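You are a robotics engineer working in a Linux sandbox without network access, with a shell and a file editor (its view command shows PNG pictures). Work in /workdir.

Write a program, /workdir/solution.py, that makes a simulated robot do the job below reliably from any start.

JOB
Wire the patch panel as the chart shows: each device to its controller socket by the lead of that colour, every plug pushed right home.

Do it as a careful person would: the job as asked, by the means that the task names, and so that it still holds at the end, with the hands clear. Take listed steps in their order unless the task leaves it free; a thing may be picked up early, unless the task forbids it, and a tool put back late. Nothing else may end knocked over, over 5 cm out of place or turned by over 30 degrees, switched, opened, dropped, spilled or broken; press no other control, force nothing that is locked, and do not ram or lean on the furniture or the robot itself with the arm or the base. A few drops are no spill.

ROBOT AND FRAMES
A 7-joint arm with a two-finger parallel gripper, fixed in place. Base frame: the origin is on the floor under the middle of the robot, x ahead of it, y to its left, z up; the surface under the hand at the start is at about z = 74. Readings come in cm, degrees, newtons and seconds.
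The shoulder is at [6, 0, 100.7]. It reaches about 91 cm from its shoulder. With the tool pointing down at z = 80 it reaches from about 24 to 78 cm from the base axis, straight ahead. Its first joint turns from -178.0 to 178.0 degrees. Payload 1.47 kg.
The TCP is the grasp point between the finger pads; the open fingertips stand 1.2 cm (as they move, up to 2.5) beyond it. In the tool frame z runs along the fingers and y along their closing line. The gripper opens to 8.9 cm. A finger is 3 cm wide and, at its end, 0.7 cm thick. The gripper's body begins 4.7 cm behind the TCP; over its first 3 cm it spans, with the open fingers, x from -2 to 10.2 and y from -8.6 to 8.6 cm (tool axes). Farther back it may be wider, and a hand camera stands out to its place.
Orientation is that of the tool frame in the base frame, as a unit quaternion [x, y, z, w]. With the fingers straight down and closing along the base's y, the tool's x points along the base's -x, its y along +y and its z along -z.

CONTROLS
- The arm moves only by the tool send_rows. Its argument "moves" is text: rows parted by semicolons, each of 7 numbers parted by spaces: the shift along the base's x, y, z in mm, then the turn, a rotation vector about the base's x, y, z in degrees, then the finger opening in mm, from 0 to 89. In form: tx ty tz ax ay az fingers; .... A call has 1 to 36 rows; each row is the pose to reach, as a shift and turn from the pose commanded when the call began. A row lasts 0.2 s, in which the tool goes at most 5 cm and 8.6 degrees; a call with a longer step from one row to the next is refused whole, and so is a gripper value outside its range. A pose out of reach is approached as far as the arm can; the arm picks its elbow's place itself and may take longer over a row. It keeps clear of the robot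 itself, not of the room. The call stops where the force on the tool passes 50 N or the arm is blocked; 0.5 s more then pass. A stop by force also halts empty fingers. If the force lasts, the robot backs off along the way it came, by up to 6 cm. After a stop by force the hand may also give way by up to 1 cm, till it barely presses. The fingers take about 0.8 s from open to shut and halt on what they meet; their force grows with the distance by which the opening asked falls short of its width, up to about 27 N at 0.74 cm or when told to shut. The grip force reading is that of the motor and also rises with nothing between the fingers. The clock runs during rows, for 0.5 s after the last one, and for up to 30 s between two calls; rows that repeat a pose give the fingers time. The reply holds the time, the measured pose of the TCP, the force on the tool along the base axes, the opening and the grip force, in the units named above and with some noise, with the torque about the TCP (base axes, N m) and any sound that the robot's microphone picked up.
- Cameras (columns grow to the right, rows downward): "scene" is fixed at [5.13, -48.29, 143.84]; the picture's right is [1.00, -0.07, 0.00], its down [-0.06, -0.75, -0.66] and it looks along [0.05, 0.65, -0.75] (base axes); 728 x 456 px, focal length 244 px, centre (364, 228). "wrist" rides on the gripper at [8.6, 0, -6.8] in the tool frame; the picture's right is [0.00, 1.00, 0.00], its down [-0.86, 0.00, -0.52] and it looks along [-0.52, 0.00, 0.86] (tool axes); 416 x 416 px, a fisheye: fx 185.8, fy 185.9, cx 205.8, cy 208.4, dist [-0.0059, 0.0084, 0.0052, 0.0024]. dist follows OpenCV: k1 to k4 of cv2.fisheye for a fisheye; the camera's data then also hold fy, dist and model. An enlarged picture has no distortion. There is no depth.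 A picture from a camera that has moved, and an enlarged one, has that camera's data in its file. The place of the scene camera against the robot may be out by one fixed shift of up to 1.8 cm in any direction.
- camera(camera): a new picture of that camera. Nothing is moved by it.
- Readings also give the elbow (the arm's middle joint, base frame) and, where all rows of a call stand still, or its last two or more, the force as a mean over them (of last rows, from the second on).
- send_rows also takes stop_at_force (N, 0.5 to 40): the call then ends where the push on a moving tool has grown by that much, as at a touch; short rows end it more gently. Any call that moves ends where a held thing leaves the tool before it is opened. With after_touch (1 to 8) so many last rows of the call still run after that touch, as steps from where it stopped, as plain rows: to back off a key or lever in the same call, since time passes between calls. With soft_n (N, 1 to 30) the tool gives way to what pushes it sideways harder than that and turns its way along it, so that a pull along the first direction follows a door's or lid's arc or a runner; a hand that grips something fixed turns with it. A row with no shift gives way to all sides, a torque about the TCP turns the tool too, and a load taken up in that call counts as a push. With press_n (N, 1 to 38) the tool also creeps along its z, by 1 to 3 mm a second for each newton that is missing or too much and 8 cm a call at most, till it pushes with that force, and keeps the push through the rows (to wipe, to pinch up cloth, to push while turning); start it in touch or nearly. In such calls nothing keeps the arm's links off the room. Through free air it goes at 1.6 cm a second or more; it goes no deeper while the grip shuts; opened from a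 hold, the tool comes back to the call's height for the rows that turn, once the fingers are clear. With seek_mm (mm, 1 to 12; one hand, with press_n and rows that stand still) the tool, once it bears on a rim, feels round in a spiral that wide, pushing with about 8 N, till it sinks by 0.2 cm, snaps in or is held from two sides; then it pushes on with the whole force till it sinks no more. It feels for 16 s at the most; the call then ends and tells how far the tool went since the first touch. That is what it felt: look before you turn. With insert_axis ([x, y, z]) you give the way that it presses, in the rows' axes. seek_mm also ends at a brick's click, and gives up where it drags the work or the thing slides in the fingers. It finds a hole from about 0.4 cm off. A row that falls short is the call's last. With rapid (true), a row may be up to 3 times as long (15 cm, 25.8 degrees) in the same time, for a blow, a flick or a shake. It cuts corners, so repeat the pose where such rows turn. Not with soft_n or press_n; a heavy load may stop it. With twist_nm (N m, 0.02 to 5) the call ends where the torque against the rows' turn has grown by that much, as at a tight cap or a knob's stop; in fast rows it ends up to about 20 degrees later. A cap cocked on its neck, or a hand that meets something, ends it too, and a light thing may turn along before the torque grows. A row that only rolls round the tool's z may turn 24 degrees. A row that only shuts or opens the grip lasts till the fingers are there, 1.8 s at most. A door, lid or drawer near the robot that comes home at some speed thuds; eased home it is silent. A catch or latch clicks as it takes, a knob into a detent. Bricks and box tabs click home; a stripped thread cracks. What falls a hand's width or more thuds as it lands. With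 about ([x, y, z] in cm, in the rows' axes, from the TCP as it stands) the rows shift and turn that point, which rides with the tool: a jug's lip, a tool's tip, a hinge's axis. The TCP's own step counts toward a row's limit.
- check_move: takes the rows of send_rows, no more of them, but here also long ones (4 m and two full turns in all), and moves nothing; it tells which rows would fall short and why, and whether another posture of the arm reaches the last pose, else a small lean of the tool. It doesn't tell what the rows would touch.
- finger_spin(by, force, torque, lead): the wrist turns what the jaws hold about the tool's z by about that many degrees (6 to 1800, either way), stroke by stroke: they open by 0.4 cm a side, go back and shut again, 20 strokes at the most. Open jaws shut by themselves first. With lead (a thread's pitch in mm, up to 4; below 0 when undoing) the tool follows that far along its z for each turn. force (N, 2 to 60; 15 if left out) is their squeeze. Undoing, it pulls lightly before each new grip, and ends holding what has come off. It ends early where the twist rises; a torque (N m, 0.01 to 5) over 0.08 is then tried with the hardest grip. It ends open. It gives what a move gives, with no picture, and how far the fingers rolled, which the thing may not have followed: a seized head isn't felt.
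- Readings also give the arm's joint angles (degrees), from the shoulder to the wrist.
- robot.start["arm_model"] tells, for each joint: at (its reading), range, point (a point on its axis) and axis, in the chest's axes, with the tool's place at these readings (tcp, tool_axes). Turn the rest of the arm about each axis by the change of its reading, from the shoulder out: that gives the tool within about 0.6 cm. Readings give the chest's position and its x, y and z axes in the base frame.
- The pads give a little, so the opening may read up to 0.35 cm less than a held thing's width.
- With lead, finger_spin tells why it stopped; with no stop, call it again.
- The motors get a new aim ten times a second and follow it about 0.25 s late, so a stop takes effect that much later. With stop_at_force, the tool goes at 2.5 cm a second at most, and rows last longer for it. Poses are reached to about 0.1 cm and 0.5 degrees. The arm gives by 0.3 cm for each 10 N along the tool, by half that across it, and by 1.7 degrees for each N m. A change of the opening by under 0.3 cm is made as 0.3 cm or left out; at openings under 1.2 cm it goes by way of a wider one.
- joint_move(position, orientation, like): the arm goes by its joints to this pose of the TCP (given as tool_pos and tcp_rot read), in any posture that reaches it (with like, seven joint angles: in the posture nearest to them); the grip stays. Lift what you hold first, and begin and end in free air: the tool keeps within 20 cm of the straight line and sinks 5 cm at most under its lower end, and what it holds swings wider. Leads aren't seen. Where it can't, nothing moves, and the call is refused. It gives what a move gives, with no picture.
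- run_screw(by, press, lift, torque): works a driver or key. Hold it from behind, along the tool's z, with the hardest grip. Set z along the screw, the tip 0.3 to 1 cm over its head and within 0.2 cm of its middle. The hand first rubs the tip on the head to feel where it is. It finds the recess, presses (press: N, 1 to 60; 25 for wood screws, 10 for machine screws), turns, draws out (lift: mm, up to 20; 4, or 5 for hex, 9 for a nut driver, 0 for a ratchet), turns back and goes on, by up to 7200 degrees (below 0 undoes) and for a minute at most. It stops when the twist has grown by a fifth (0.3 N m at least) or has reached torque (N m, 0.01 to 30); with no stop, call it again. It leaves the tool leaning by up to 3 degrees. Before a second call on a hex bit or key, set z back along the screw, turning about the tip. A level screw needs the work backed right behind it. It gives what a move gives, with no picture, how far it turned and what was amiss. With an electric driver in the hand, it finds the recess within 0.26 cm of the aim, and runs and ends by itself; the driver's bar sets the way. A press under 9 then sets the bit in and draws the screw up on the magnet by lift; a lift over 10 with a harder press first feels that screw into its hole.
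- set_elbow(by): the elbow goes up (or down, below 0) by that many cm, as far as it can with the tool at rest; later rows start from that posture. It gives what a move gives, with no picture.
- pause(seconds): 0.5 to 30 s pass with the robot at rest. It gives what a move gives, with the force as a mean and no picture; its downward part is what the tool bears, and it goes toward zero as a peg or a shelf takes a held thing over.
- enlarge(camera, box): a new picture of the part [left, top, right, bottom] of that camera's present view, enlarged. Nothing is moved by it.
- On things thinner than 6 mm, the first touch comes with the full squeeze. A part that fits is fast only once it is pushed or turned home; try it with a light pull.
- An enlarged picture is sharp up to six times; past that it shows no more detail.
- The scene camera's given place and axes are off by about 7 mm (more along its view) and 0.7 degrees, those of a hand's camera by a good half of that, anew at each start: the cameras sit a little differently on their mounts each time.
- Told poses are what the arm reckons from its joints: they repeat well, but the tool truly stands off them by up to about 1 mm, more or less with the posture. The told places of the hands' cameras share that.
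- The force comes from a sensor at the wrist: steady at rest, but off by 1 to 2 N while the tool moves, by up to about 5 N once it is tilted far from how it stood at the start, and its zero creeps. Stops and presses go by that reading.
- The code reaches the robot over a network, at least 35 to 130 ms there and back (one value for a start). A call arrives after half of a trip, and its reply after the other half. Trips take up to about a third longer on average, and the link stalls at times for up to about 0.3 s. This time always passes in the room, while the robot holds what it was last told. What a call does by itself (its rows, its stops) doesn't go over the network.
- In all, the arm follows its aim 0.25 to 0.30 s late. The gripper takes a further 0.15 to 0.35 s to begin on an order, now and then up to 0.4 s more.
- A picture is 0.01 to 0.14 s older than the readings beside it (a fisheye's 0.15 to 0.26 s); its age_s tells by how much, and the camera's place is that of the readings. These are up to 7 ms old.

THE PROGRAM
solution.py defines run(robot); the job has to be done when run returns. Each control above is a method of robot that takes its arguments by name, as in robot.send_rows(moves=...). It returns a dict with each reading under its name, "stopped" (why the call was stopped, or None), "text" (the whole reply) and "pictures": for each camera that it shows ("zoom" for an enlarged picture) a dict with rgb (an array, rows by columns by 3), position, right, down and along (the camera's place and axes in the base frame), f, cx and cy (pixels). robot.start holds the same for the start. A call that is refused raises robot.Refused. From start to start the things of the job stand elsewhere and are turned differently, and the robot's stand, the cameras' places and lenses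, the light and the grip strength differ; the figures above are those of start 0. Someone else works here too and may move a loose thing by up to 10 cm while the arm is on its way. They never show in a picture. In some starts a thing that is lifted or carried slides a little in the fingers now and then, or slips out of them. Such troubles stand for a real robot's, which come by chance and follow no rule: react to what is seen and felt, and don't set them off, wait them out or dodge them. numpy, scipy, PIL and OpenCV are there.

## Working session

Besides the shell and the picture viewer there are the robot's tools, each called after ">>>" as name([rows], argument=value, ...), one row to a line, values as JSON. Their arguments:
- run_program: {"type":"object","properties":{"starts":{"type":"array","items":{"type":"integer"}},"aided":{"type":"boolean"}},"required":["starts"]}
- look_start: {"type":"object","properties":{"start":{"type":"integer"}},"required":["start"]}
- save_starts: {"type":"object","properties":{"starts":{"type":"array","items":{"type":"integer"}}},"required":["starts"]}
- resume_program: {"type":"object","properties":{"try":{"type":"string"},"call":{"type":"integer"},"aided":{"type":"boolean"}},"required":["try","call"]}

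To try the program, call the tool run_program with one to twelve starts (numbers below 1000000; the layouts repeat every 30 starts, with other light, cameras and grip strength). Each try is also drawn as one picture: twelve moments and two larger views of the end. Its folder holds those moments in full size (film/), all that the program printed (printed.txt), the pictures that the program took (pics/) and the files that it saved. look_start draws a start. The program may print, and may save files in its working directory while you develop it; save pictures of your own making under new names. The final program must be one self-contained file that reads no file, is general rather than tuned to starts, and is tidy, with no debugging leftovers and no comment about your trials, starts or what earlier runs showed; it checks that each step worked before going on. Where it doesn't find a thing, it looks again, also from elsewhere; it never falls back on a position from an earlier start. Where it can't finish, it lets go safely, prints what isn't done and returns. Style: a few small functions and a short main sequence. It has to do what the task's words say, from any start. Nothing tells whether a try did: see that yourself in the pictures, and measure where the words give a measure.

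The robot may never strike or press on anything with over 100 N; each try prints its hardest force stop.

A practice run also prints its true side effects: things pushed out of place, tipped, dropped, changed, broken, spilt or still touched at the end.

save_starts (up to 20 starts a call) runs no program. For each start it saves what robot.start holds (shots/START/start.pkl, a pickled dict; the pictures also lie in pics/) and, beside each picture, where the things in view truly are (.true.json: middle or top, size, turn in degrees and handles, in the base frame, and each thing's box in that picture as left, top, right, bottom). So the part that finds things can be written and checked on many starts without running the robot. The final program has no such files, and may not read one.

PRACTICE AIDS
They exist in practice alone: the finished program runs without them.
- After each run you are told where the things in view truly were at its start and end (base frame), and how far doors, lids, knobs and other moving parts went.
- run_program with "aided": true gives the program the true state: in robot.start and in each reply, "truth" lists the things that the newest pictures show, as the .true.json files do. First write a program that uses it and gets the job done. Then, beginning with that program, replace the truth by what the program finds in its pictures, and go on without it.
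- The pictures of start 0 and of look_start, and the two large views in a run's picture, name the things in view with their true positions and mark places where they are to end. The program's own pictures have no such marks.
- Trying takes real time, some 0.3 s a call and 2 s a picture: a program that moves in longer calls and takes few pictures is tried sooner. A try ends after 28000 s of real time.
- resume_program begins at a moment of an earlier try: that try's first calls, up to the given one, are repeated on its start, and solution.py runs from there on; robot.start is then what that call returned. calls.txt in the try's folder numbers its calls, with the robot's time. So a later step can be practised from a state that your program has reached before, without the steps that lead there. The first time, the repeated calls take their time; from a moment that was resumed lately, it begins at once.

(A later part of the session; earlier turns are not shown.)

View /workdir/v/m.jpg

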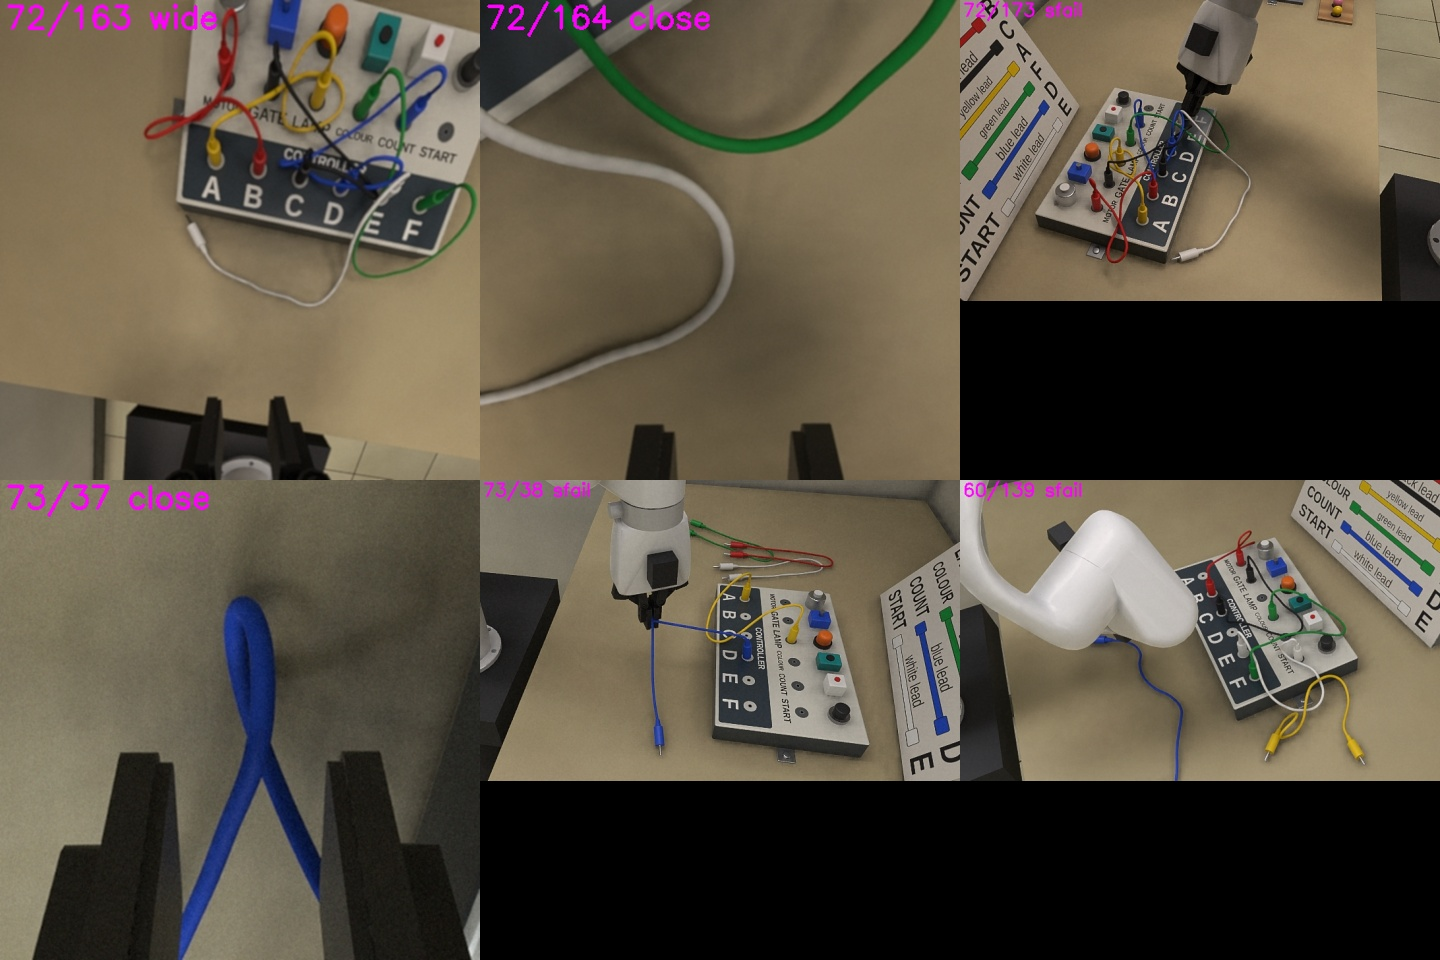

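```bash
cd /workdir && wc -l src/*.py && cat src/00_head.py src/10_arm.py
```

```text
  125 src/00_head.py
  184 src/10_arm.py
   53 src/20_view.py
   90 src/30_panel.py
  169 src/40_plugs.py
   61 src/42_held.py
   79 src/45_chart.py
  149 src/50_bench.py
  184 src/60_lay.py
  242 src/65_plug_in.py
  117 src/70_main.py
    9 src/90_debug.py
 1462 total
"""Wire the patch panel as its chart shows.

The plugs lie flat and the sockets face up.  Each lead is therefore laid out in front of the panel, and
each of its plugs is taken there with the hand nearly level, stood upright and pushed home.
Lengths are in cm and angles in degrees, in the base frame.
"""
import itertools
from collections import Counter
from contextlib import contextmanager, suppress
from dataclasses import dataclass

import cv2
import numpy as np
from scipy import ndimage
from scipy.optimize import least_squares, linear_sum_assignment
from scipy.spatial.transform import Rotation

TABLE = 74.0                                # height of the bench
CRUISE = 94.0                               # the empty hand travels this high, over plugs and cords
UP = np.array([0.0, 0.0, 1.0])
PITCH, ROW_GAP, PANEL_HEIGHT = 4.8, 7.0, 3.4
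PANEL_FRONT, PANEL_BACK, PANEL_HALF = -4.9, 15.1, 16.1      # edges, from the controller row's middle
WORK_AREA = (-32, -61, -10), (45, 62, 30)                   # this job's part of the bench, from the same point
RING = 0.925                                # radius of the ring printed round a socket
BARREL, RADIUS, PIN, SLEEVE = 2.8, 0.65, 1.4, 0.9           # a plug: pin, barrel, then the cord's sleeve
TETHER = 31.0                               # how far a plug may be taken from its plugged-in mate
FINGER_TIP, FINGER_HALF = 2.5, 1.5          # the shut fingers' end, beyond the TCP and to each side
LEVEL = 62.0                                # the hand's pitch for taking a lying plug so that it can be stood up
OPEN = 2.4                                  # the jaws' opening round a plug


class Stuck(Exception):
    """A step of the job did not work."""


TROUBLE = (Stuck, ValueError, cv2.error)    # the last two come from a picture in which there is nothing to fit


# ---------------------------------------------------------------- geometry

def unit(v):
    return np.asarray(v, float) / np.linalg.norm(v, axis=-1, keepdims=True)


def turn(axis, angle):
    return Rotation.from_euler(axis, angle, degrees=True).as_matrix()


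def along(heading):
    return np.array([np.cos(np.radians(heading)), np.sin(np.radians(heading)), 0.0])


def bearing(v):
    return np.degrees(np.arctan2(v[1], v[0]))


def wrap(angle):
    return (angle + 180) % 360 - 180


def apart(a, b):
    """The distance between two places, seen from above."""
    return np.hypot(a[0] - b[0], a[1] - b[1])


def at_height(point, z):
    return np.array([point[0], point[1], z])


def ramp(x, low, high):
    return np.clip((x - low) / (high - low), 0, 1)


def hand(heading, pitch=0.0, roll=0.0):
    """Tool axes: the camera's side faces `heading`, and the fingers swing towards it by `pitch`."""
    return turn("z", heading) @ turn("x", roll) @ turn("y", -pitch) @ np.diag([1.0, -1.0, -1.0])


def grid(centre, half, step, axes=np.eye(3)):
    """Points of a plane round `centre`: rows run along the first of the axes, columns along the second."""
    rows, columns = (np.arange(-round(h / step), round(h / step) + 1) * step for h in np.broadcast_to(half, 2))
    return centre + rows[:, None, None] * axes[:, 0] + columns[None, :, None] * axes[:, 1]


@dataclass
class Box:
    origin: np.ndarray
    axes: np.ndarray
    low: tuple
    high: tuple

    def holds(self, points, margin):
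        local = (points - self.origin) @ self.axes
        return np.all((local > np.subtract(self.low, margin)) & (local < np.add(self.high, margin)), axis=-1)

    def hides(self, eye, points):
        """Whether the lines of sight from `eye` to `points` pass through the box."""
        start, rays = (eye - self.origin) @ self.axes, (points - eye) @ self.axes + 1e-9
        first, second = (self.low - start) / rays, (self.high - start) / rays
        enter, leave = np.minimum(first, second).max(axis=-1), np.maximum(first, second).min(axis=-1)
        return (enter < leave) & (leave > 0) & (enter < 1.05)


def finger_shapes(opening):
    """Opposite corners, in the tool frame, of boxes that make up the fingers and the palm."""
    shapes, reach = [((-2.4, -5.2, -15), (2.4, 5.2, -4.6))], FINGER_TIP - 1.3 * (opening / 8.9) ** 2
    for side in (-1, 1):
        for width, end in ((0.75, reach), (1.4, reach - 0.9), (2.2, reach - 3.9), (5.0, reach - 5.4)):
            low, high = sorted(side * (opening / 2 + y) for y in (-0.05, width))
            shapes.append(((-1.55, low, -6), (1.55, high, end)))
    return shapes


HAND_SHAPES = [*finger_shapes(OPEN), ((7.5, -1.4, -10), (10.9, 1.4, -6.6)), ((-5.6, -1.6, -12), (-2, 1.6, -8.2)),
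               ((-4, -5, -30), (4, 5, -14))]
HAND = np.array([point for low, high in HAND_SHAPES for point in itertools.product(
    *(np.linspace(a, b, int((b - a) / 1.8) + 2) for a, b in zip(low, high)))])


import pickle, time, os  #DBG
np.set_printoptions(precision=2, suppress=True, linewidth=200, legacy='1.25')  #DBG
def log(*a):  #DBG
    line = ' '.join(str(np.round(float(x), 2)) if isinstance(x, (float, np.floating)) else f'<{x.colour} {x.centre} {bearing(x.axis):.0f} {x.score:.2f}>' if hasattr(x, 'colour') else str(x) for x in a)  #DBG
    if os.environ.get('ECHO'): print(line)  #DBG
    elif 'ECHO' not in os.environ: open('log.txt', 'a').write(line + '\n')  #DBG
# ---------------------------------------------------------------- the arm

class Arm:
    """The robot's moves in absolute poses, and a model of its joints to choose postures with."""

    def __init__(self, robot, obstacles):
        self.robot, self.obstacles = robot, obstacles
        self.pops = 0           # how many plugs have been heard to come out of their sockets unbidden
        self.note(robot.start)
        self.opening = min(self.width, 8.9)
        model, chest = robot.start["arm_model"], np.array(robot.start["chest axes"]).T
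        self.home = np.radians(model["at"]), self.place, self.axes
        self.limits = np.radians(model["range"]).T
        self.pivots = np.array(model["point"]) @ chest.T + robot.start["chest position"]
        self.hinges = np.array([unit(chest @ axis) for axis in model["axis"]])

    def note(self, reply):
        self.reply, self.width = reply, reply["gripper_width"]
        self.place = np.array(reply["tool_pos"], float)
        self.axes = Rotation.from_quat(reply["tcp_rot"]).as_matrix()
        self.pops += self.heard("pop")
        log('   .', reply['clock'], self.place, reply['force'], self.width, reply['gripper_force'], np.round(reply['joint angles']).astype(int), (reply['stopped'] or '')[11:70], reply.get('heard') or '')  #DBG
        return reply

    def heard(self, sound):
        return str(self.reply.get("heard")).count(sound)

    @property
    def heading(self):
        return bearing(np.cross(UP, self.axes[:, 1]))

    def facing(self, point):
        return bearing(point - self.pivots[0])

    def forward(self, joints):
        """The tool's place and axes, and each joint's pivot and hinge."""
        rotation, shift, pivots, hinges = np.eye(3), np.zeros(3), [], []
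        steps = Rotation.from_rotvec(self.hinges * (joints - self.home[0])[:, None]).as_matrix()
        for step, pivot, hinge in zip(steps, self.pivots, self.hinges):
            pivots.append(rotation @ pivot + shift)
            hinges.append(rotation @ hinge)
            shift, rotation = shift + rotation @ (pivot - step @ pivot), rotation @ step
        return rotation @ self.home[1] + shift, rotation @ self.home[2], np.array(pivots), np.array(hinges)

    def posture(self, place, axes):
        """Joint angles in radians for a pose, with the elbow up and no joint near its end, or None."""
        low, high = self.limits
        roll = wrap(self.facing(place) - bearing(np.cross(UP, axes[:, 1])))
        joints = np.clip(np.radians([self.facing(place), 15, 0, 100, 0, 65, roll]), low + 0.2, high - 0.2)
        for count in range(70):
            tcp, tool, pivots, hinges = self.forward(joints)
            error = np.r_[(place - tcp) / 30, Rotation.from_matrix(axes @ tool.T).as_rotvec()]
            jacobian = np.vstack([np.cross(hinges, tcp - pivots).T / 30, hinges.T])
            inverse = jacobian.T @ np.linalg.inv(jacobian @ jacobian.T + 1e-3 * np.eye(6))
            wish = np.maximum(low + 0.4 - joints, 0) - np.maximum(joints - high + 0.4, 0)
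            wish[2] -= 0.4 * joints[2]
            change = inverse @ error + (wish - inverse @ jacobian @ wish) * (count < 40)
            joints = np.clip(joints + change / max(1, np.abs(change).max() / 0.4), low + 0.1, high - 0.1)
            if np.abs(change).max() < 3e-4:
                break
        return joints if np.linalg.norm(error) < 3e-3 and abs(joints[2]) < 1.1 and joints[3] > 0.55 else None

    def clear(self, place, axes, margin=0.3):
        points = place + HAND @ axes.T
        return not any(box.holds(points, margin).any() for box in self.obstacles)

    def overhead(self, place, axes):
        """The nearest place at travelling height over a pose, and the posture there; None if there is none."""
        for back in (0, 4, 8, 12):
            above = at_height(place, max(place[2], CRUISE)) - along(self.facing(place)) * back
            joints = self.posture(above, axes) if self.clear(above, axes, 2) else None
            if joints is not None:
                return above, joints
        return None

    def reaches(self, place, axes):
        return self.clear(place, axes) and self.posture(place, axes) is not None and self.overhead(place, axes) is not None

    def leaning(self, place, heading, pitch):
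        """A pose in free air with this pitch, or with as much of it as the arm can manage there."""
        tilts = (hand(heading, pitch * share) for share in (1, 0.75, 0.5, 0.25))
        return place, next((axes for axes in tilts if self.posture(place, axes) is not None), hand(heading))

    def send(self, shifts, twists, **options):
        moves = [[*10 * shift, *twist, 10 * self.opening] for shift, twist in zip(shifts, twists)]
        text = "; ".join(" ".join(f"{value:.2f}" for value in move) for move in moves)
        try:
            return self.note(self.robot.send_rows(moves=text, **options))["stopped"]
        except self.robot.Refused as refusal:
            log('REFUSED', refusal)  #DBG
            self.swing(self.place + UP, self.axes, np.radians(self.reply["joint angles"]))
            raise Stuck("a move was refused") from refusal

    def follow(self, poses, step=4.0, rest=0, **options):
        """Go through (place, axes) poses in straight lines; returns why the robot stopped, or None."""
        rows, (place, axes) = [], (self.place, self.axes)
        for goal, goal_axes in poses:
            twist = Rotation.from_matrix(goal_axes @ axes.T).as_rotvec()
            count = int(max(np.linalg.norm(goal - place) / step, np.degrees(np.linalg.norm(twist)) / 8)) + 1
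            for share in np.arange(1, count + 1) / count:
                rows.append((place + (goal - place) * share, Rotation.from_rotvec(twist * share).as_matrix() @ axes))
            place, axes = goal, goal_axes
        rows += rows[-1:] * rest
        for first in range(0, len(rows), 20):
            places, turns = (np.array(column) for column in zip(*rows[first:first + 20]))
            if self.send(places - self.place, Rotation.from_matrix(turns @ self.axes.T).as_rotvec(degrees=True), **options):
                return self.reply["stopped"]
            if np.linalg.norm(self.place - places[-1]) > 2 or Rotation.from_matrix(turns[-1] @ self.axes.T).magnitude() > 0.12:
                log('SHORT', self.place - places[-1], np.degrees(Rotation.from_matrix(turns[-1] @ self.axes.T).magnitude()))  #DBG
                return "the arm fell short"
        return None

    def go(self, place, axes=None, **options):
        return self.follow([(np.asarray(place, float), self.axes if axes is None else axes)], **options)

    def feel(self, place, axes=None, force=2.5):
        """Go slowly to a pose; returns whether something was touched on the way."""
        return bool(self.go(place, axes, step=0.3, stop_at_force=force))

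    @contextmanager
    def pressing(self):
        """Lends a function for small moves against something, which returns the load; takes the load off at the end."""
        rest, start, sent = np.array(self.reply["force"]), self.place, [np.zeros(3)]

        def nudge(*shifts):
            if len(sent) > 120 or self.send([*shifts, shifts[-1], shifts[-1]], np.zeros((len(shifts) + 2, 3))):
                raise Stuck("the hand was stopped at the panel")
            sent.append(shifts[-1])
            return self.reply["force"] - rest

        yield nudge
        self.send([self.place - start - sum(sent)] * 2, np.zeros((2, 3)))

    def grip(self, opening):
        if abs(opening - self.opening) > 0.05:
            self.opening = opening
            self.go(self.place, rest=2)

    def holding(self):
        return self.opening == 0 and self.width > 0.12

    def rise(self):
        if self.place[2] < CRUISE - 0.5:
            above = self.overhead(self.place, self.axes)
            self.follow([(self.place + UP * min(5, CRUISE - self.place[2]), self.axes),
                         (above[0] if above else at_height(self.place, CRUISE), self.axes)])

    def swing(self, place, axes, joints):
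        """Go to a pose by the joints; returns whether the robot did."""
        try:
            self.note(self.robot.joint_move(position=place.tolist(), like=np.degrees(joints).tolist(),
                                            orientation=Rotation.from_matrix(axes).as_quat().tolist()))
        except self.robot.Refused as refusal:  #DBG
            log('REFUSED', refusal)  #DBG
        #REL except self.robot.Refused:
            return False
        return np.linalg.norm(self.place - place) < 1

    def withdraw(self):
        """Take the hand to a place near the robot from which it gets anywhere."""
        self.rise()
        place, axes = np.array([42.0, 0.0, CRUISE + 10]), hand(0)
        return self.swing(place, axes, self.posture(place, axes))

    def approach(self, place, axes):
        """Go straight to a pose near by, or by way of a safe height if the hand has to turn much."""
        far_round = Rotation.from_matrix(axes @ self.axes.T).magnitude() > 0.6
        (self.fly if far_round else self.go)(place, axes)

    def fly(self, place, axes):
        """Take the empty hand to a pose by way of a safe height, in the posture chosen for it."""
        goal = self.overhead(place, axes)
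        if goal is None:
            raise Stuck("a place is out of reach")
        self.rise()
        above, joints = goal
        way = np.linspace(np.radians(self.reply["joint angles"]), joints, 12)[1:-1]
        if not (all(self.clear(*self.forward(on)[:2], 3) for on in way) and self.swing(above, axes, joints)):
            if not (self.withdraw() and self.swing(above, axes, joints)):
                raise Stuck("the arm found no way to a place")
        if self.follow([(at_height(place, max(place[2], CRUISE - 8)), axes), (place, axes)], rest=1):
            raise Stuck("the arm was stopped on its way")
```

```bash
cd /workdir && cat src/50_bench.py src/60_lay.py
```

```text
# ---------------------------------------------------------------- looking at the bench

class Bench:
    """The arm, its hand camera, and what has been learned about the bench."""

    def __init__(self, robot):
        self.fixed, self.obstacles = [], []
        self.robot, self.arm = robot, Arm(robot, self.obstacles)
        self.lens = robot.start["pictures"]["wrist"]
        lens = View(self.lens)
        self.eye = (lens.origin - self.arm.place) @ self.arm.axes, self.arm.axes.T @ lens.axes
        self.mount = np.zeros(6)
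        self.panel = self.white = self.wood = None
        self.chart = {}         # colour: (controller socket, device socket)
        self.wired = {}         # socket that has its plug: the pose in which the hand left it
        self.scans = []         # the newest wide views of the bench
        self.carried = None     # the colour of the lead last taken, and the hand's pitch at which it lies flat
        self.tail = None        # about where the mate of the last plug was left
        self.failed_at = []     # places at which taking a plug led to nothing
        self.laid = Counter()   # how often the plug in work has been laid out to the left (1) and to the right (-1)
        self.setbacks = 0       # how many tries in a row have failed
        self.random = np.random.default_rng(0)
        self.count = 0  #DBG

    def chance(self):
        """A random cost that grows with the setbacks, so that a failed choice is not made again and again."""
        return self.random.random() * (0.3 + self.setbacks)

    def update(self, *boxes):
        """Add fixed obstacles, and count the plugs that stand in the panel among them."""
        self.fixed += boxes
        standing = (Box(self.panel.socket(*s), np.eye(3), (-0.7, -0.7, 0), (0.7, 0.7, BARREL + SLEEVE)) for s in self.wired)
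        self.obstacles[:] = [*self.fixed, *standing]

    def anchor(self, colour):
        """Where the lead's one plugged-in end is, or None."""
        return next((self.panel.socket(*s) for s in self.chart[colour] if s in self.wired), None)

    def look(self, centre, radius, tag=''):
        """An enlarged picture of the ball round `centre`."""
        arm = self.arm
        origin, axes = arm.place + arm.axes @ self.eye[0], arm.axes @ self.eye[1]
        lens = View({**self.lens, "position": origin, **dict(zip(("right", "down", "along"), axes.T))})
        half = min(lens.focal[0] * np.arctan(radius / np.linalg.norm(centre - origin)), 150)
        middle = np.clip(lens.project(centre), 45 + half, len(lens.rgb) - 45 - half)
        box = [int(value) for value in (*(middle - half), *(middle + half))]
        reply = self.robot.enlarge(camera="wrist", box=box)  #DBG
        picture = reply["pictures"]["zoom"]  #DBG
        self.count += 1; log('  pic', self.count, tag, box)  #DBG
        pickle.dump(dict(tag=tag, pic=picture, tool=(arm.place, arm.axes, arm.width), mount=self.mount, centre=centre, radius=radius, panel=self.panel and (self.panel.origin, self.panel.yaw), white=self.white, wood=self.wood, wired=set(self.wired), boxes=[vars(b) for b in self.obstacles], truth=reply.get('truth'), clock=arm.reply['clock']), open(f'v{self.count:03d}_{tag}.pkl', 'wb'))  #DBG
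        #REL picture = self.robot.enlarge(camera="wrist", box=box)["pictures"]["zoom"]
        return View(picture, self.mount, [Box(arm.place, arm.axes, *shape) for shape in finger_shapes(arm.width)])

    def patch(self, centre, radius, tag=''):
        """A picture of the bench round `centre`, in the plane of the lying plugs' axes."""
        centre = at_height(centre, TABLE + RADIUS)
        return Patch(self.look(centre, radius, tag), grid(centre, radius * 1.15, max(0.06, radius / 170)), self)

    def hover(self, point, height, heading=None):
        """Put the camera about `height` over a point, as near straight above it as the arm reaches."""
        facing = self.arm.facing(point)
        for pitch, back in ((15, 0), (15, 5), (25, 10), (35, 16), (45, 24), (10, -6), (0, -12)):
            axes = hand(facing if heading is None else heading, pitch)
            place = at_height(point, TABLE + height) - axes @ self.eye[0] - along(facing) * back
            if self.arm.reaches(place, axes):
                return self.arm.fly(place, axes)
        raise Stuck("there is no view of a place")

    def scan(self, centre, radius=24):
        self.hover(centre, 1.45 * radius)
        self.scans = [self.patch(centre, radius, 'wide'), *self.scans[:2]]
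        return self.scans[0]

    def survey_panel(self):
        """Find the panel, and use its sockets to calibrate the hand camera and its colours; returns views of it."""
        for side in (0, 20, -20):
            around = np.array([52.0, side, TABLE])
            self.hover(around, 36)
            panel = spot_panel(self.look(around, 30, 'find'), around)
            if panel is None:
                continue
            middle, pictures = panel.point(ROW_GAP / 2, 0), []
            for heading, pitch, back, left, up in ((0, 20, -10, 0, 22), (-75, 15, -6, 8, 18), (75, 15, -6, -8, 18),
                                                   (-80, 60, 0, 16, 15), (-120, -15, -4, -8, 15)):
                self.arm.fly(panel.point(back, left, up), hand(panel.yaw + heading, pitch))
                pictures.append(self.look(middle, 15, 'cal').picture)
            guesses = (Panel(panel.point(0, shift), panel.yaw) for shift in (0, PITCH, -PITCH))
            fit = next(filter(None, (fit_panel(pictures, guess, self.mount) for guess in guesses)), None)
            if fit is not None:
                self.panel, self.mount = fit
                self.update(*self.panel.boxes())
                views, axes = [View(picture, self.mount) for picture in pictures], turn("z", self.panel.yaw)
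                strip = lambda *at: np.nanmedian(views[0].sample(grid(self.panel.point(*at), (0.6, 14), 0.2, axes)), (0, 1))
                self.white, self.wood = chroma(strip(ROW_GAP + 2, 0)), chroma(strip(PANEL_FRONT - 3, 0, -PANEL_HEIGHT))
                log('colours', self.white, self.wood)  #DBG
                return views
        raise Stuck("the panel was not found")

    def survey_chart(self, panel_views):
        """Find the chart behind the panel and read it."""
        for side in (0, 10, -10):
            self.arm.fly(self.panel.point(0, side, 25), hand(self.panel.yaw, 58))
            found = self.panel.point(PANEL_BACK + 5, side, -PANEL_HEIGHT), self.panel.yaw
            for radius in (38, 25, 24):
                axes = chart_axes(found[1])
                middle = found[0] - axes[:, 0] * 12
                view = self.look(middle, radius, 'chart')
                found = spot_chart(Patch(view, grid(middle, (20, radius), radius / 200, axes), self)) or found
            self.chart = read_chart(view, *found, self.panel, panel_views, self.white)
            log('chart at', found, self.chart)  #DBG
            if self.chart:
                corners = (-CHART_HEIGHT - 0.5, -CHART_HALF - 0.7, -15), (0.5, CHART_HALF + 0.7, 0.5)
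                return self.update(Box(found[0], chart_axes(found[1]), *corners))
        raise Stuck("the chart could not be read")

    def stands(self, socket):
        """Whether the shut fingers feel a plug standing in this socket."""
        arm, top = self.arm, self.panel.socket(*socket) + UP * (BARREL + FINGER_TIP)
        arm.grip(0)
        arm.fly(top + UP * 4, hand(arm.facing(top) + 90))
        felt = arm.feel(top - UP * 0.6, force=5)
        log('FELT', socket, felt, arm.place - top)  #DBG
        arm.go(top + UP * 8, step=0.5, stop_at_force=3.5)
        arm.grip(OPEN)
        return felt

    def finished(self):
        """Whether every plug is in.

        At the end, and when plugs were heard to pop out, it strikes off the sockets whose rings lie bare,
        and feels for the rest of those that were heard.
        """
        arm, count = self.arm, len(self.wired)
        for side in (-1, 1) if arm.pops or count == len(SOCKETS) else ():
            arm.fly(self.panel.point(-10, -10 * side, 13), hand(40 * side, 50))
            view = self.look(self.panel.point(ROW_GAP / 2, 0, 1), 16, 'end')
            for socket in list(self.wired):
                log('ring', socket, find_ring(view, self.panel.socket(*socket), socket[0], 0.15)[1])  #DBG
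                if find_ring(view, self.panel.socket(*socket), socket[0], 0.15)[1] > 0.92:
                    del self.wired[socket]
        for socket in reversed(list(self.wired)):
            if count - len(self.wired) < arm.pops and not self.stands(socket):
                del self.wired[socket]
        if arm.pops or count != len(self.wired): log('INSPECT', arm.pops, count, set(SOCKETS) - set(self.wired))  #DBG
        arm.pops = 0
        self.update()
        return len(self.wired) == len(SOCKETS)


# ---------------------------------------------------------------- laying leads out

HANG = TABLE + 36.5                         # a lead that is held this high hangs clear of the others
PULL = 15.0                                 # the hardest pull, in newtons, on a lead that is caught
TILTS = sorted(itertools.product((0, -12, 12, -24, 24, -34, 34), (0, -10, 10)), key=lambda t: abs(t[0]) + 1.5 * abs(t[1]))


def find_again(bench, thing, radius):
    """Take a closer look at a plug or a piece of cord; returns it with the picture."""
    patch = bench.patch(thing.centre, radius, 'close')
    if isinstance(thing, Cord):
        found = spot_cord(patch, thing.colour, thing.centre, radius / 2)
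    else:
        found = min(spot_plugs(patch, thing.colour), key=lambda plug: apart(plug.centre, thing.centre), default=None)
        found = found and fit_plug(found, patch)
    log('again', thing, '->', found)  #DBG
    if found is None:
        raise Stuck(f"the {thing.colour} lead is not where it was")
    return found, patch


def pinch_pose(point, heading, pitch, roll):
    """The pose in which the fingertips stand on the bench on both sides of something that lies at `point`."""
    axes = hand(heading, pitch, roll)
    drop = np.abs(axes[2]) @ [FINGER_HALF, OPEN / 2 + 0.7, FINGER_TIP]
    middle = point + along(heading) * np.sign(pitch) * ramp(abs(pitch), 12, 30)
    return middle + axes[:, 2] * (TABLE + drop - middle[2]) / axes[2, 2], axes


def pinch_angles(arm, thing, swing=0, near=None):
    """The hand's heading, pitch and roll for taking a thing from above and then turning it by `swing`."""
    wrist = lambda heading: wrap(arm.facing(thing.centre) - heading)
    headings = sorted((thing.heading, thing.heading + 180), key=lambda h: max(abs(wrist(h)), abs(wrist(h) - swing)))
    if near is not None:
        headings = [near + wrap(2 * (thing.heading - near)) / 2]
    for heading, (pitch, roll) in itertools.product(headings, TILTS):
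        if abs(wrist(heading)) < 165 and arm.reaches(*pinch_pose(thing.centre, heading, pitch, roll)):
            return heading, pitch, roll
    raise Stuck(f"the {thing.colour} lead is out of reach")


def pinch(bench, thing, swing):
    """Take a lying plug or piece of cord from above; returns it as it lay."""
    arm = bench.arm
    arm.grip(1.4 if isinstance(thing, Cord) else OPEN - 0.3)
    angles = pinch_angles(arm, thing, swing)
    for move, height, radius in ((arm.fly, 10, 7), (arm.approach, 3.2, 4)):
        place, axes = pinch_pose(thing.centre, *angles)
        move(place - axes[:, 2] * height, axes)
        thing, patch = find_again(bench, thing, radius)
        angles = pinch_angles(arm, thing, swing, near=arm.heading)
    shifts = np.array([0] if isinstance(thing, Cord) else [0, 0.5, -0.5, 1.0, -1.0, 1.5, -1.5, 2.1, -2.0, 3.0])
    points = thing.centre + shifts[:, None] * thing.axis
    crowded = crowding(patch, points, thing.heading)
    blocked = [not arm.clear(*pinch_pose(point, *angles)) for point in points]
    doubt = 0.02 * bench.setbacks * bench.random.random(len(points))
    log('pinch', np.round(angles), crowded)  #DBG
    place, axes = pinch_pose(points[np.argmin(crowded + 0.015 * np.abs(shifts) + blocked + doubt)], *angles)
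    arm.approach(place - axes[:, 2] * 2.2, axes)
    arm.feel(place + axes[:, 2] * 0.4)
    log('pinch touch', arm.place - place)  #DBG
    if arm.place[2] > place[2] + 0.7:
        raise Stuck(f"the fingers found no room beside the {thing.colour} lead")
    arm.go(arm.place + UP * 0.08)
    arm.grip(0)
    if not 0.12 < arm.width < 2 * RADIUS + 0.25:
        arm.grip(OPEN)
        raise Stuck(f"the fingers did not get the {thing.colour} lead alone")
    bench.carried = thing.colour, angles[1]
    return thing


def level_pose(centre, heading):
    """The pose for taking a lying plug by the rear of its barrel, so that the fingers stay over the panel later."""
    axes = hand(heading, LEVEL)
    corner = at_height(centre, TABLE) - along(heading) * 0.7
    return corner - axes @ [-FINGER_HALF, 0, FINGER_TIP], axes


def level_heading(arm, centre, heading, skews=(0, -6, 6, -12, 12)):
    """A heading close to this one at which the level hand gets to a plug, or None."""
    for skew in skews:
        pose, sideways = level_pose(centre, heading + skew), wrap(heading + skew)
        handy = 55 < abs(sideways) < 150 and abs(arm.facing(centre) - sideways) < 160 and arm.clear(*pose, 0.5)
        joints = arm.posture(*pose) if handy else None
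        if joints is not None and joints[5] > 0.5 and abs(joints[4]) < 2 and arm.overhead(*pose) is not None:
            return sideways
    return None


def tail_place(bench, spot, heading):
    """Where the other end of a loose lead is put, for the held one to lie at `spot` with this heading."""
    return np.array([bench.panel.origin[0] + PANEL_FRONT - 16, spot[1] - np.sign(heading) * 32, spot[2]])


def free_place(bench, colour, start, sides=(-1, 1)):
    """A place in front of the panel and a heading, at which a plug will lie well for the level hand."""
    panel, anchor, options = bench.panel, bench.anchor(colour), []
    others = [(patch, patch.others(colour) + patch.strange * patch.seen) for patch in bench.scans]

    def clutter(point):
        return max((patch.mean(image, point, 0, *[np.arange(-4, 4.1, 0.25)] * 2) for patch, image in others), default=0)

    for back, left, side in itertools.product((10, 13, 16), range(-36, 37, 3), sides):
        spot = at_height(panel.point(PANEL_FRONT - back, left), TABLE + RADIUS)
        if anchor is None:
            heading, tail = side * 112, tail_place(bench, spot, side)
            socket = at_height(panel.socket(*bench.chart[colour][0]), spot[2])
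            dragged = socket + unit(tail - socket) * min(apart(tail, socket), TETHER - 5)
            cost = 20 * clutter(tail) + 40 * clutter(dragged) + 20 * clutter((tail + spot) / 2)
            cost += apart(tail, start) / 30 + abs(side * (spot - socket)[1] - 14) / 8
        elif side * (spot - anchor)[1] > 0 and TETHER - 7 < apart(spot, anchor) < TETHER:
            heading = side * np.clip(abs(bearing(spot - anchor)) - 10, 100, 125)
            cost = apart(spot, start) / 20 + (TETHER - apart(spot, anchor)) / 8
        else:
            continue
        cost += 80 * clutter(spot) + abs(back - 13) / 12 + 3 * bench.laid[side]
        options.append((cost + bench.chance(), spot, heading))
    options.sort(key=lambda option: option[0])
    for slack in (20, 8):
        for cost, spot, heading in options[:25]:
            if all(level_heading(bench.arm, spot, heading + change, (0,)) is not None for change in (-slack, slack)):
                log('place', spot, heading, cost, slack)  #DBG
                return spot, heading
    return options[0][1:]


def within_tether(point, anchor):
    """The nearest place to `point` to which a lead reaches from its plugged-in end."""
    if anchor is None or apart(point, anchor) < TETHER - 2:
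        return point
    return at_height(anchor + (point - anchor) * (TETHER - 2) / apart(point, anchor), point[2])


def put_down(bench, spot, heading, swing, by_way_of=()):
    """Carry the held end of a lead to `spot`, turning it by `swing`, so that its cord trails straight behind it."""
    arm, (colour, pitch) = bench.arm, bench.carried
    anchor, first = bench.anchor(colour), arm.heading
    if anchor is None:
        tail = at_height(tail_place(bench, spot, heading), HANG)
        stops = [tail + (at_height(spot, HANG) - tail) * share for share in (0.05, 0.3)]
    else:
        stops = [within_tether(np.array([spot[0], y, TABLE + 12]), anchor) for y in (arm.place[1], spot[1])]
    way = [(within_tether(arm.place - arm.axes[:, 2] * 7, anchor), arm.axes), *by_way_of]
    way += [arm.leaning(stop, first + swing * share, pitch) for stop, share in zip(stops, (0.5, 1))]
    way.append((at_height(spot, TABLE + 7), hand(first + swing, pitch)))
    if arm.follow(way, step=3.2, stop_at_force=PULL) or not arm.holding():
        raise Stuck(f"the {colour} lead caught on something or slipped from the hand")
    arm.feel(at_height(spot, TABLE + 2))
    arm.grip(2.5 * OPEN)
    arm.go(arm.place + UP * 10, step=2, rest=1)
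    arm.grip(OPEN)


def lay_out(bench, thing, spring=0):
    """Move a lead, by a plug or its cord, to the free bench before the panel.

    A kinked cord turns its plug awry as it is let go; `spring` is how far it is expected to.
    Returns the plug that lies there, its picture, and how far it did spring round.
    """
    arm, anchor = bench.arm, bench.anchor(thing.colour)
    spot, heading = free_place(bench, thing.colour, thing.centre)
    orbit = 0 if anchor is None else bearing(spot - anchor) % 360 - bearing(thing.centre - anchor) % 360
    needed = lambda lying: orbit + wrap(heading - lying.heading - orbit) - spring
    travel = arm.facing(spot) - arm.facing(thing.centre)
    thing = pinch(bench, thing, needed(thing) - travel)
    wrist = wrap(arm.facing(thing.centre) - arm.heading) + travel
    swing = wrist - np.clip(wrist - needed(thing), -155, 155)
    put_down(bench, spot, heading, swing)
    bench.laid[np.sign(heading)] += 1
    plug, patch = find_again(bench, Plug(spot, along(heading), thing.colour), 7)
    log('SPRING', heading, spring, thing.heading + swing, plug.heading)  #DBG
    return plug, patch, 0 if isinstance(thing, Cord) else np.clip(wrap(plug.heading - thing.heading - swing), -100, 100)


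def lay_back(bench):
    """Lift what the hand holds off the panel and lay it out on the bench again."""
    arm, (colour, pitch) = bench.arm, bench.carried
    spot, heading = free_place(bench, colour, arm.place, [np.sign(arm.heading)])
    height = HANG + 9 if bench.anchor(colour) is None else TABLE + 19
    high = at_height((arm.place + spot) / 2, height)
    put_down(bench, spot, heading, heading - arm.heading, [arm.leaning(high, arm.heading, min(pitch, 40))])
```

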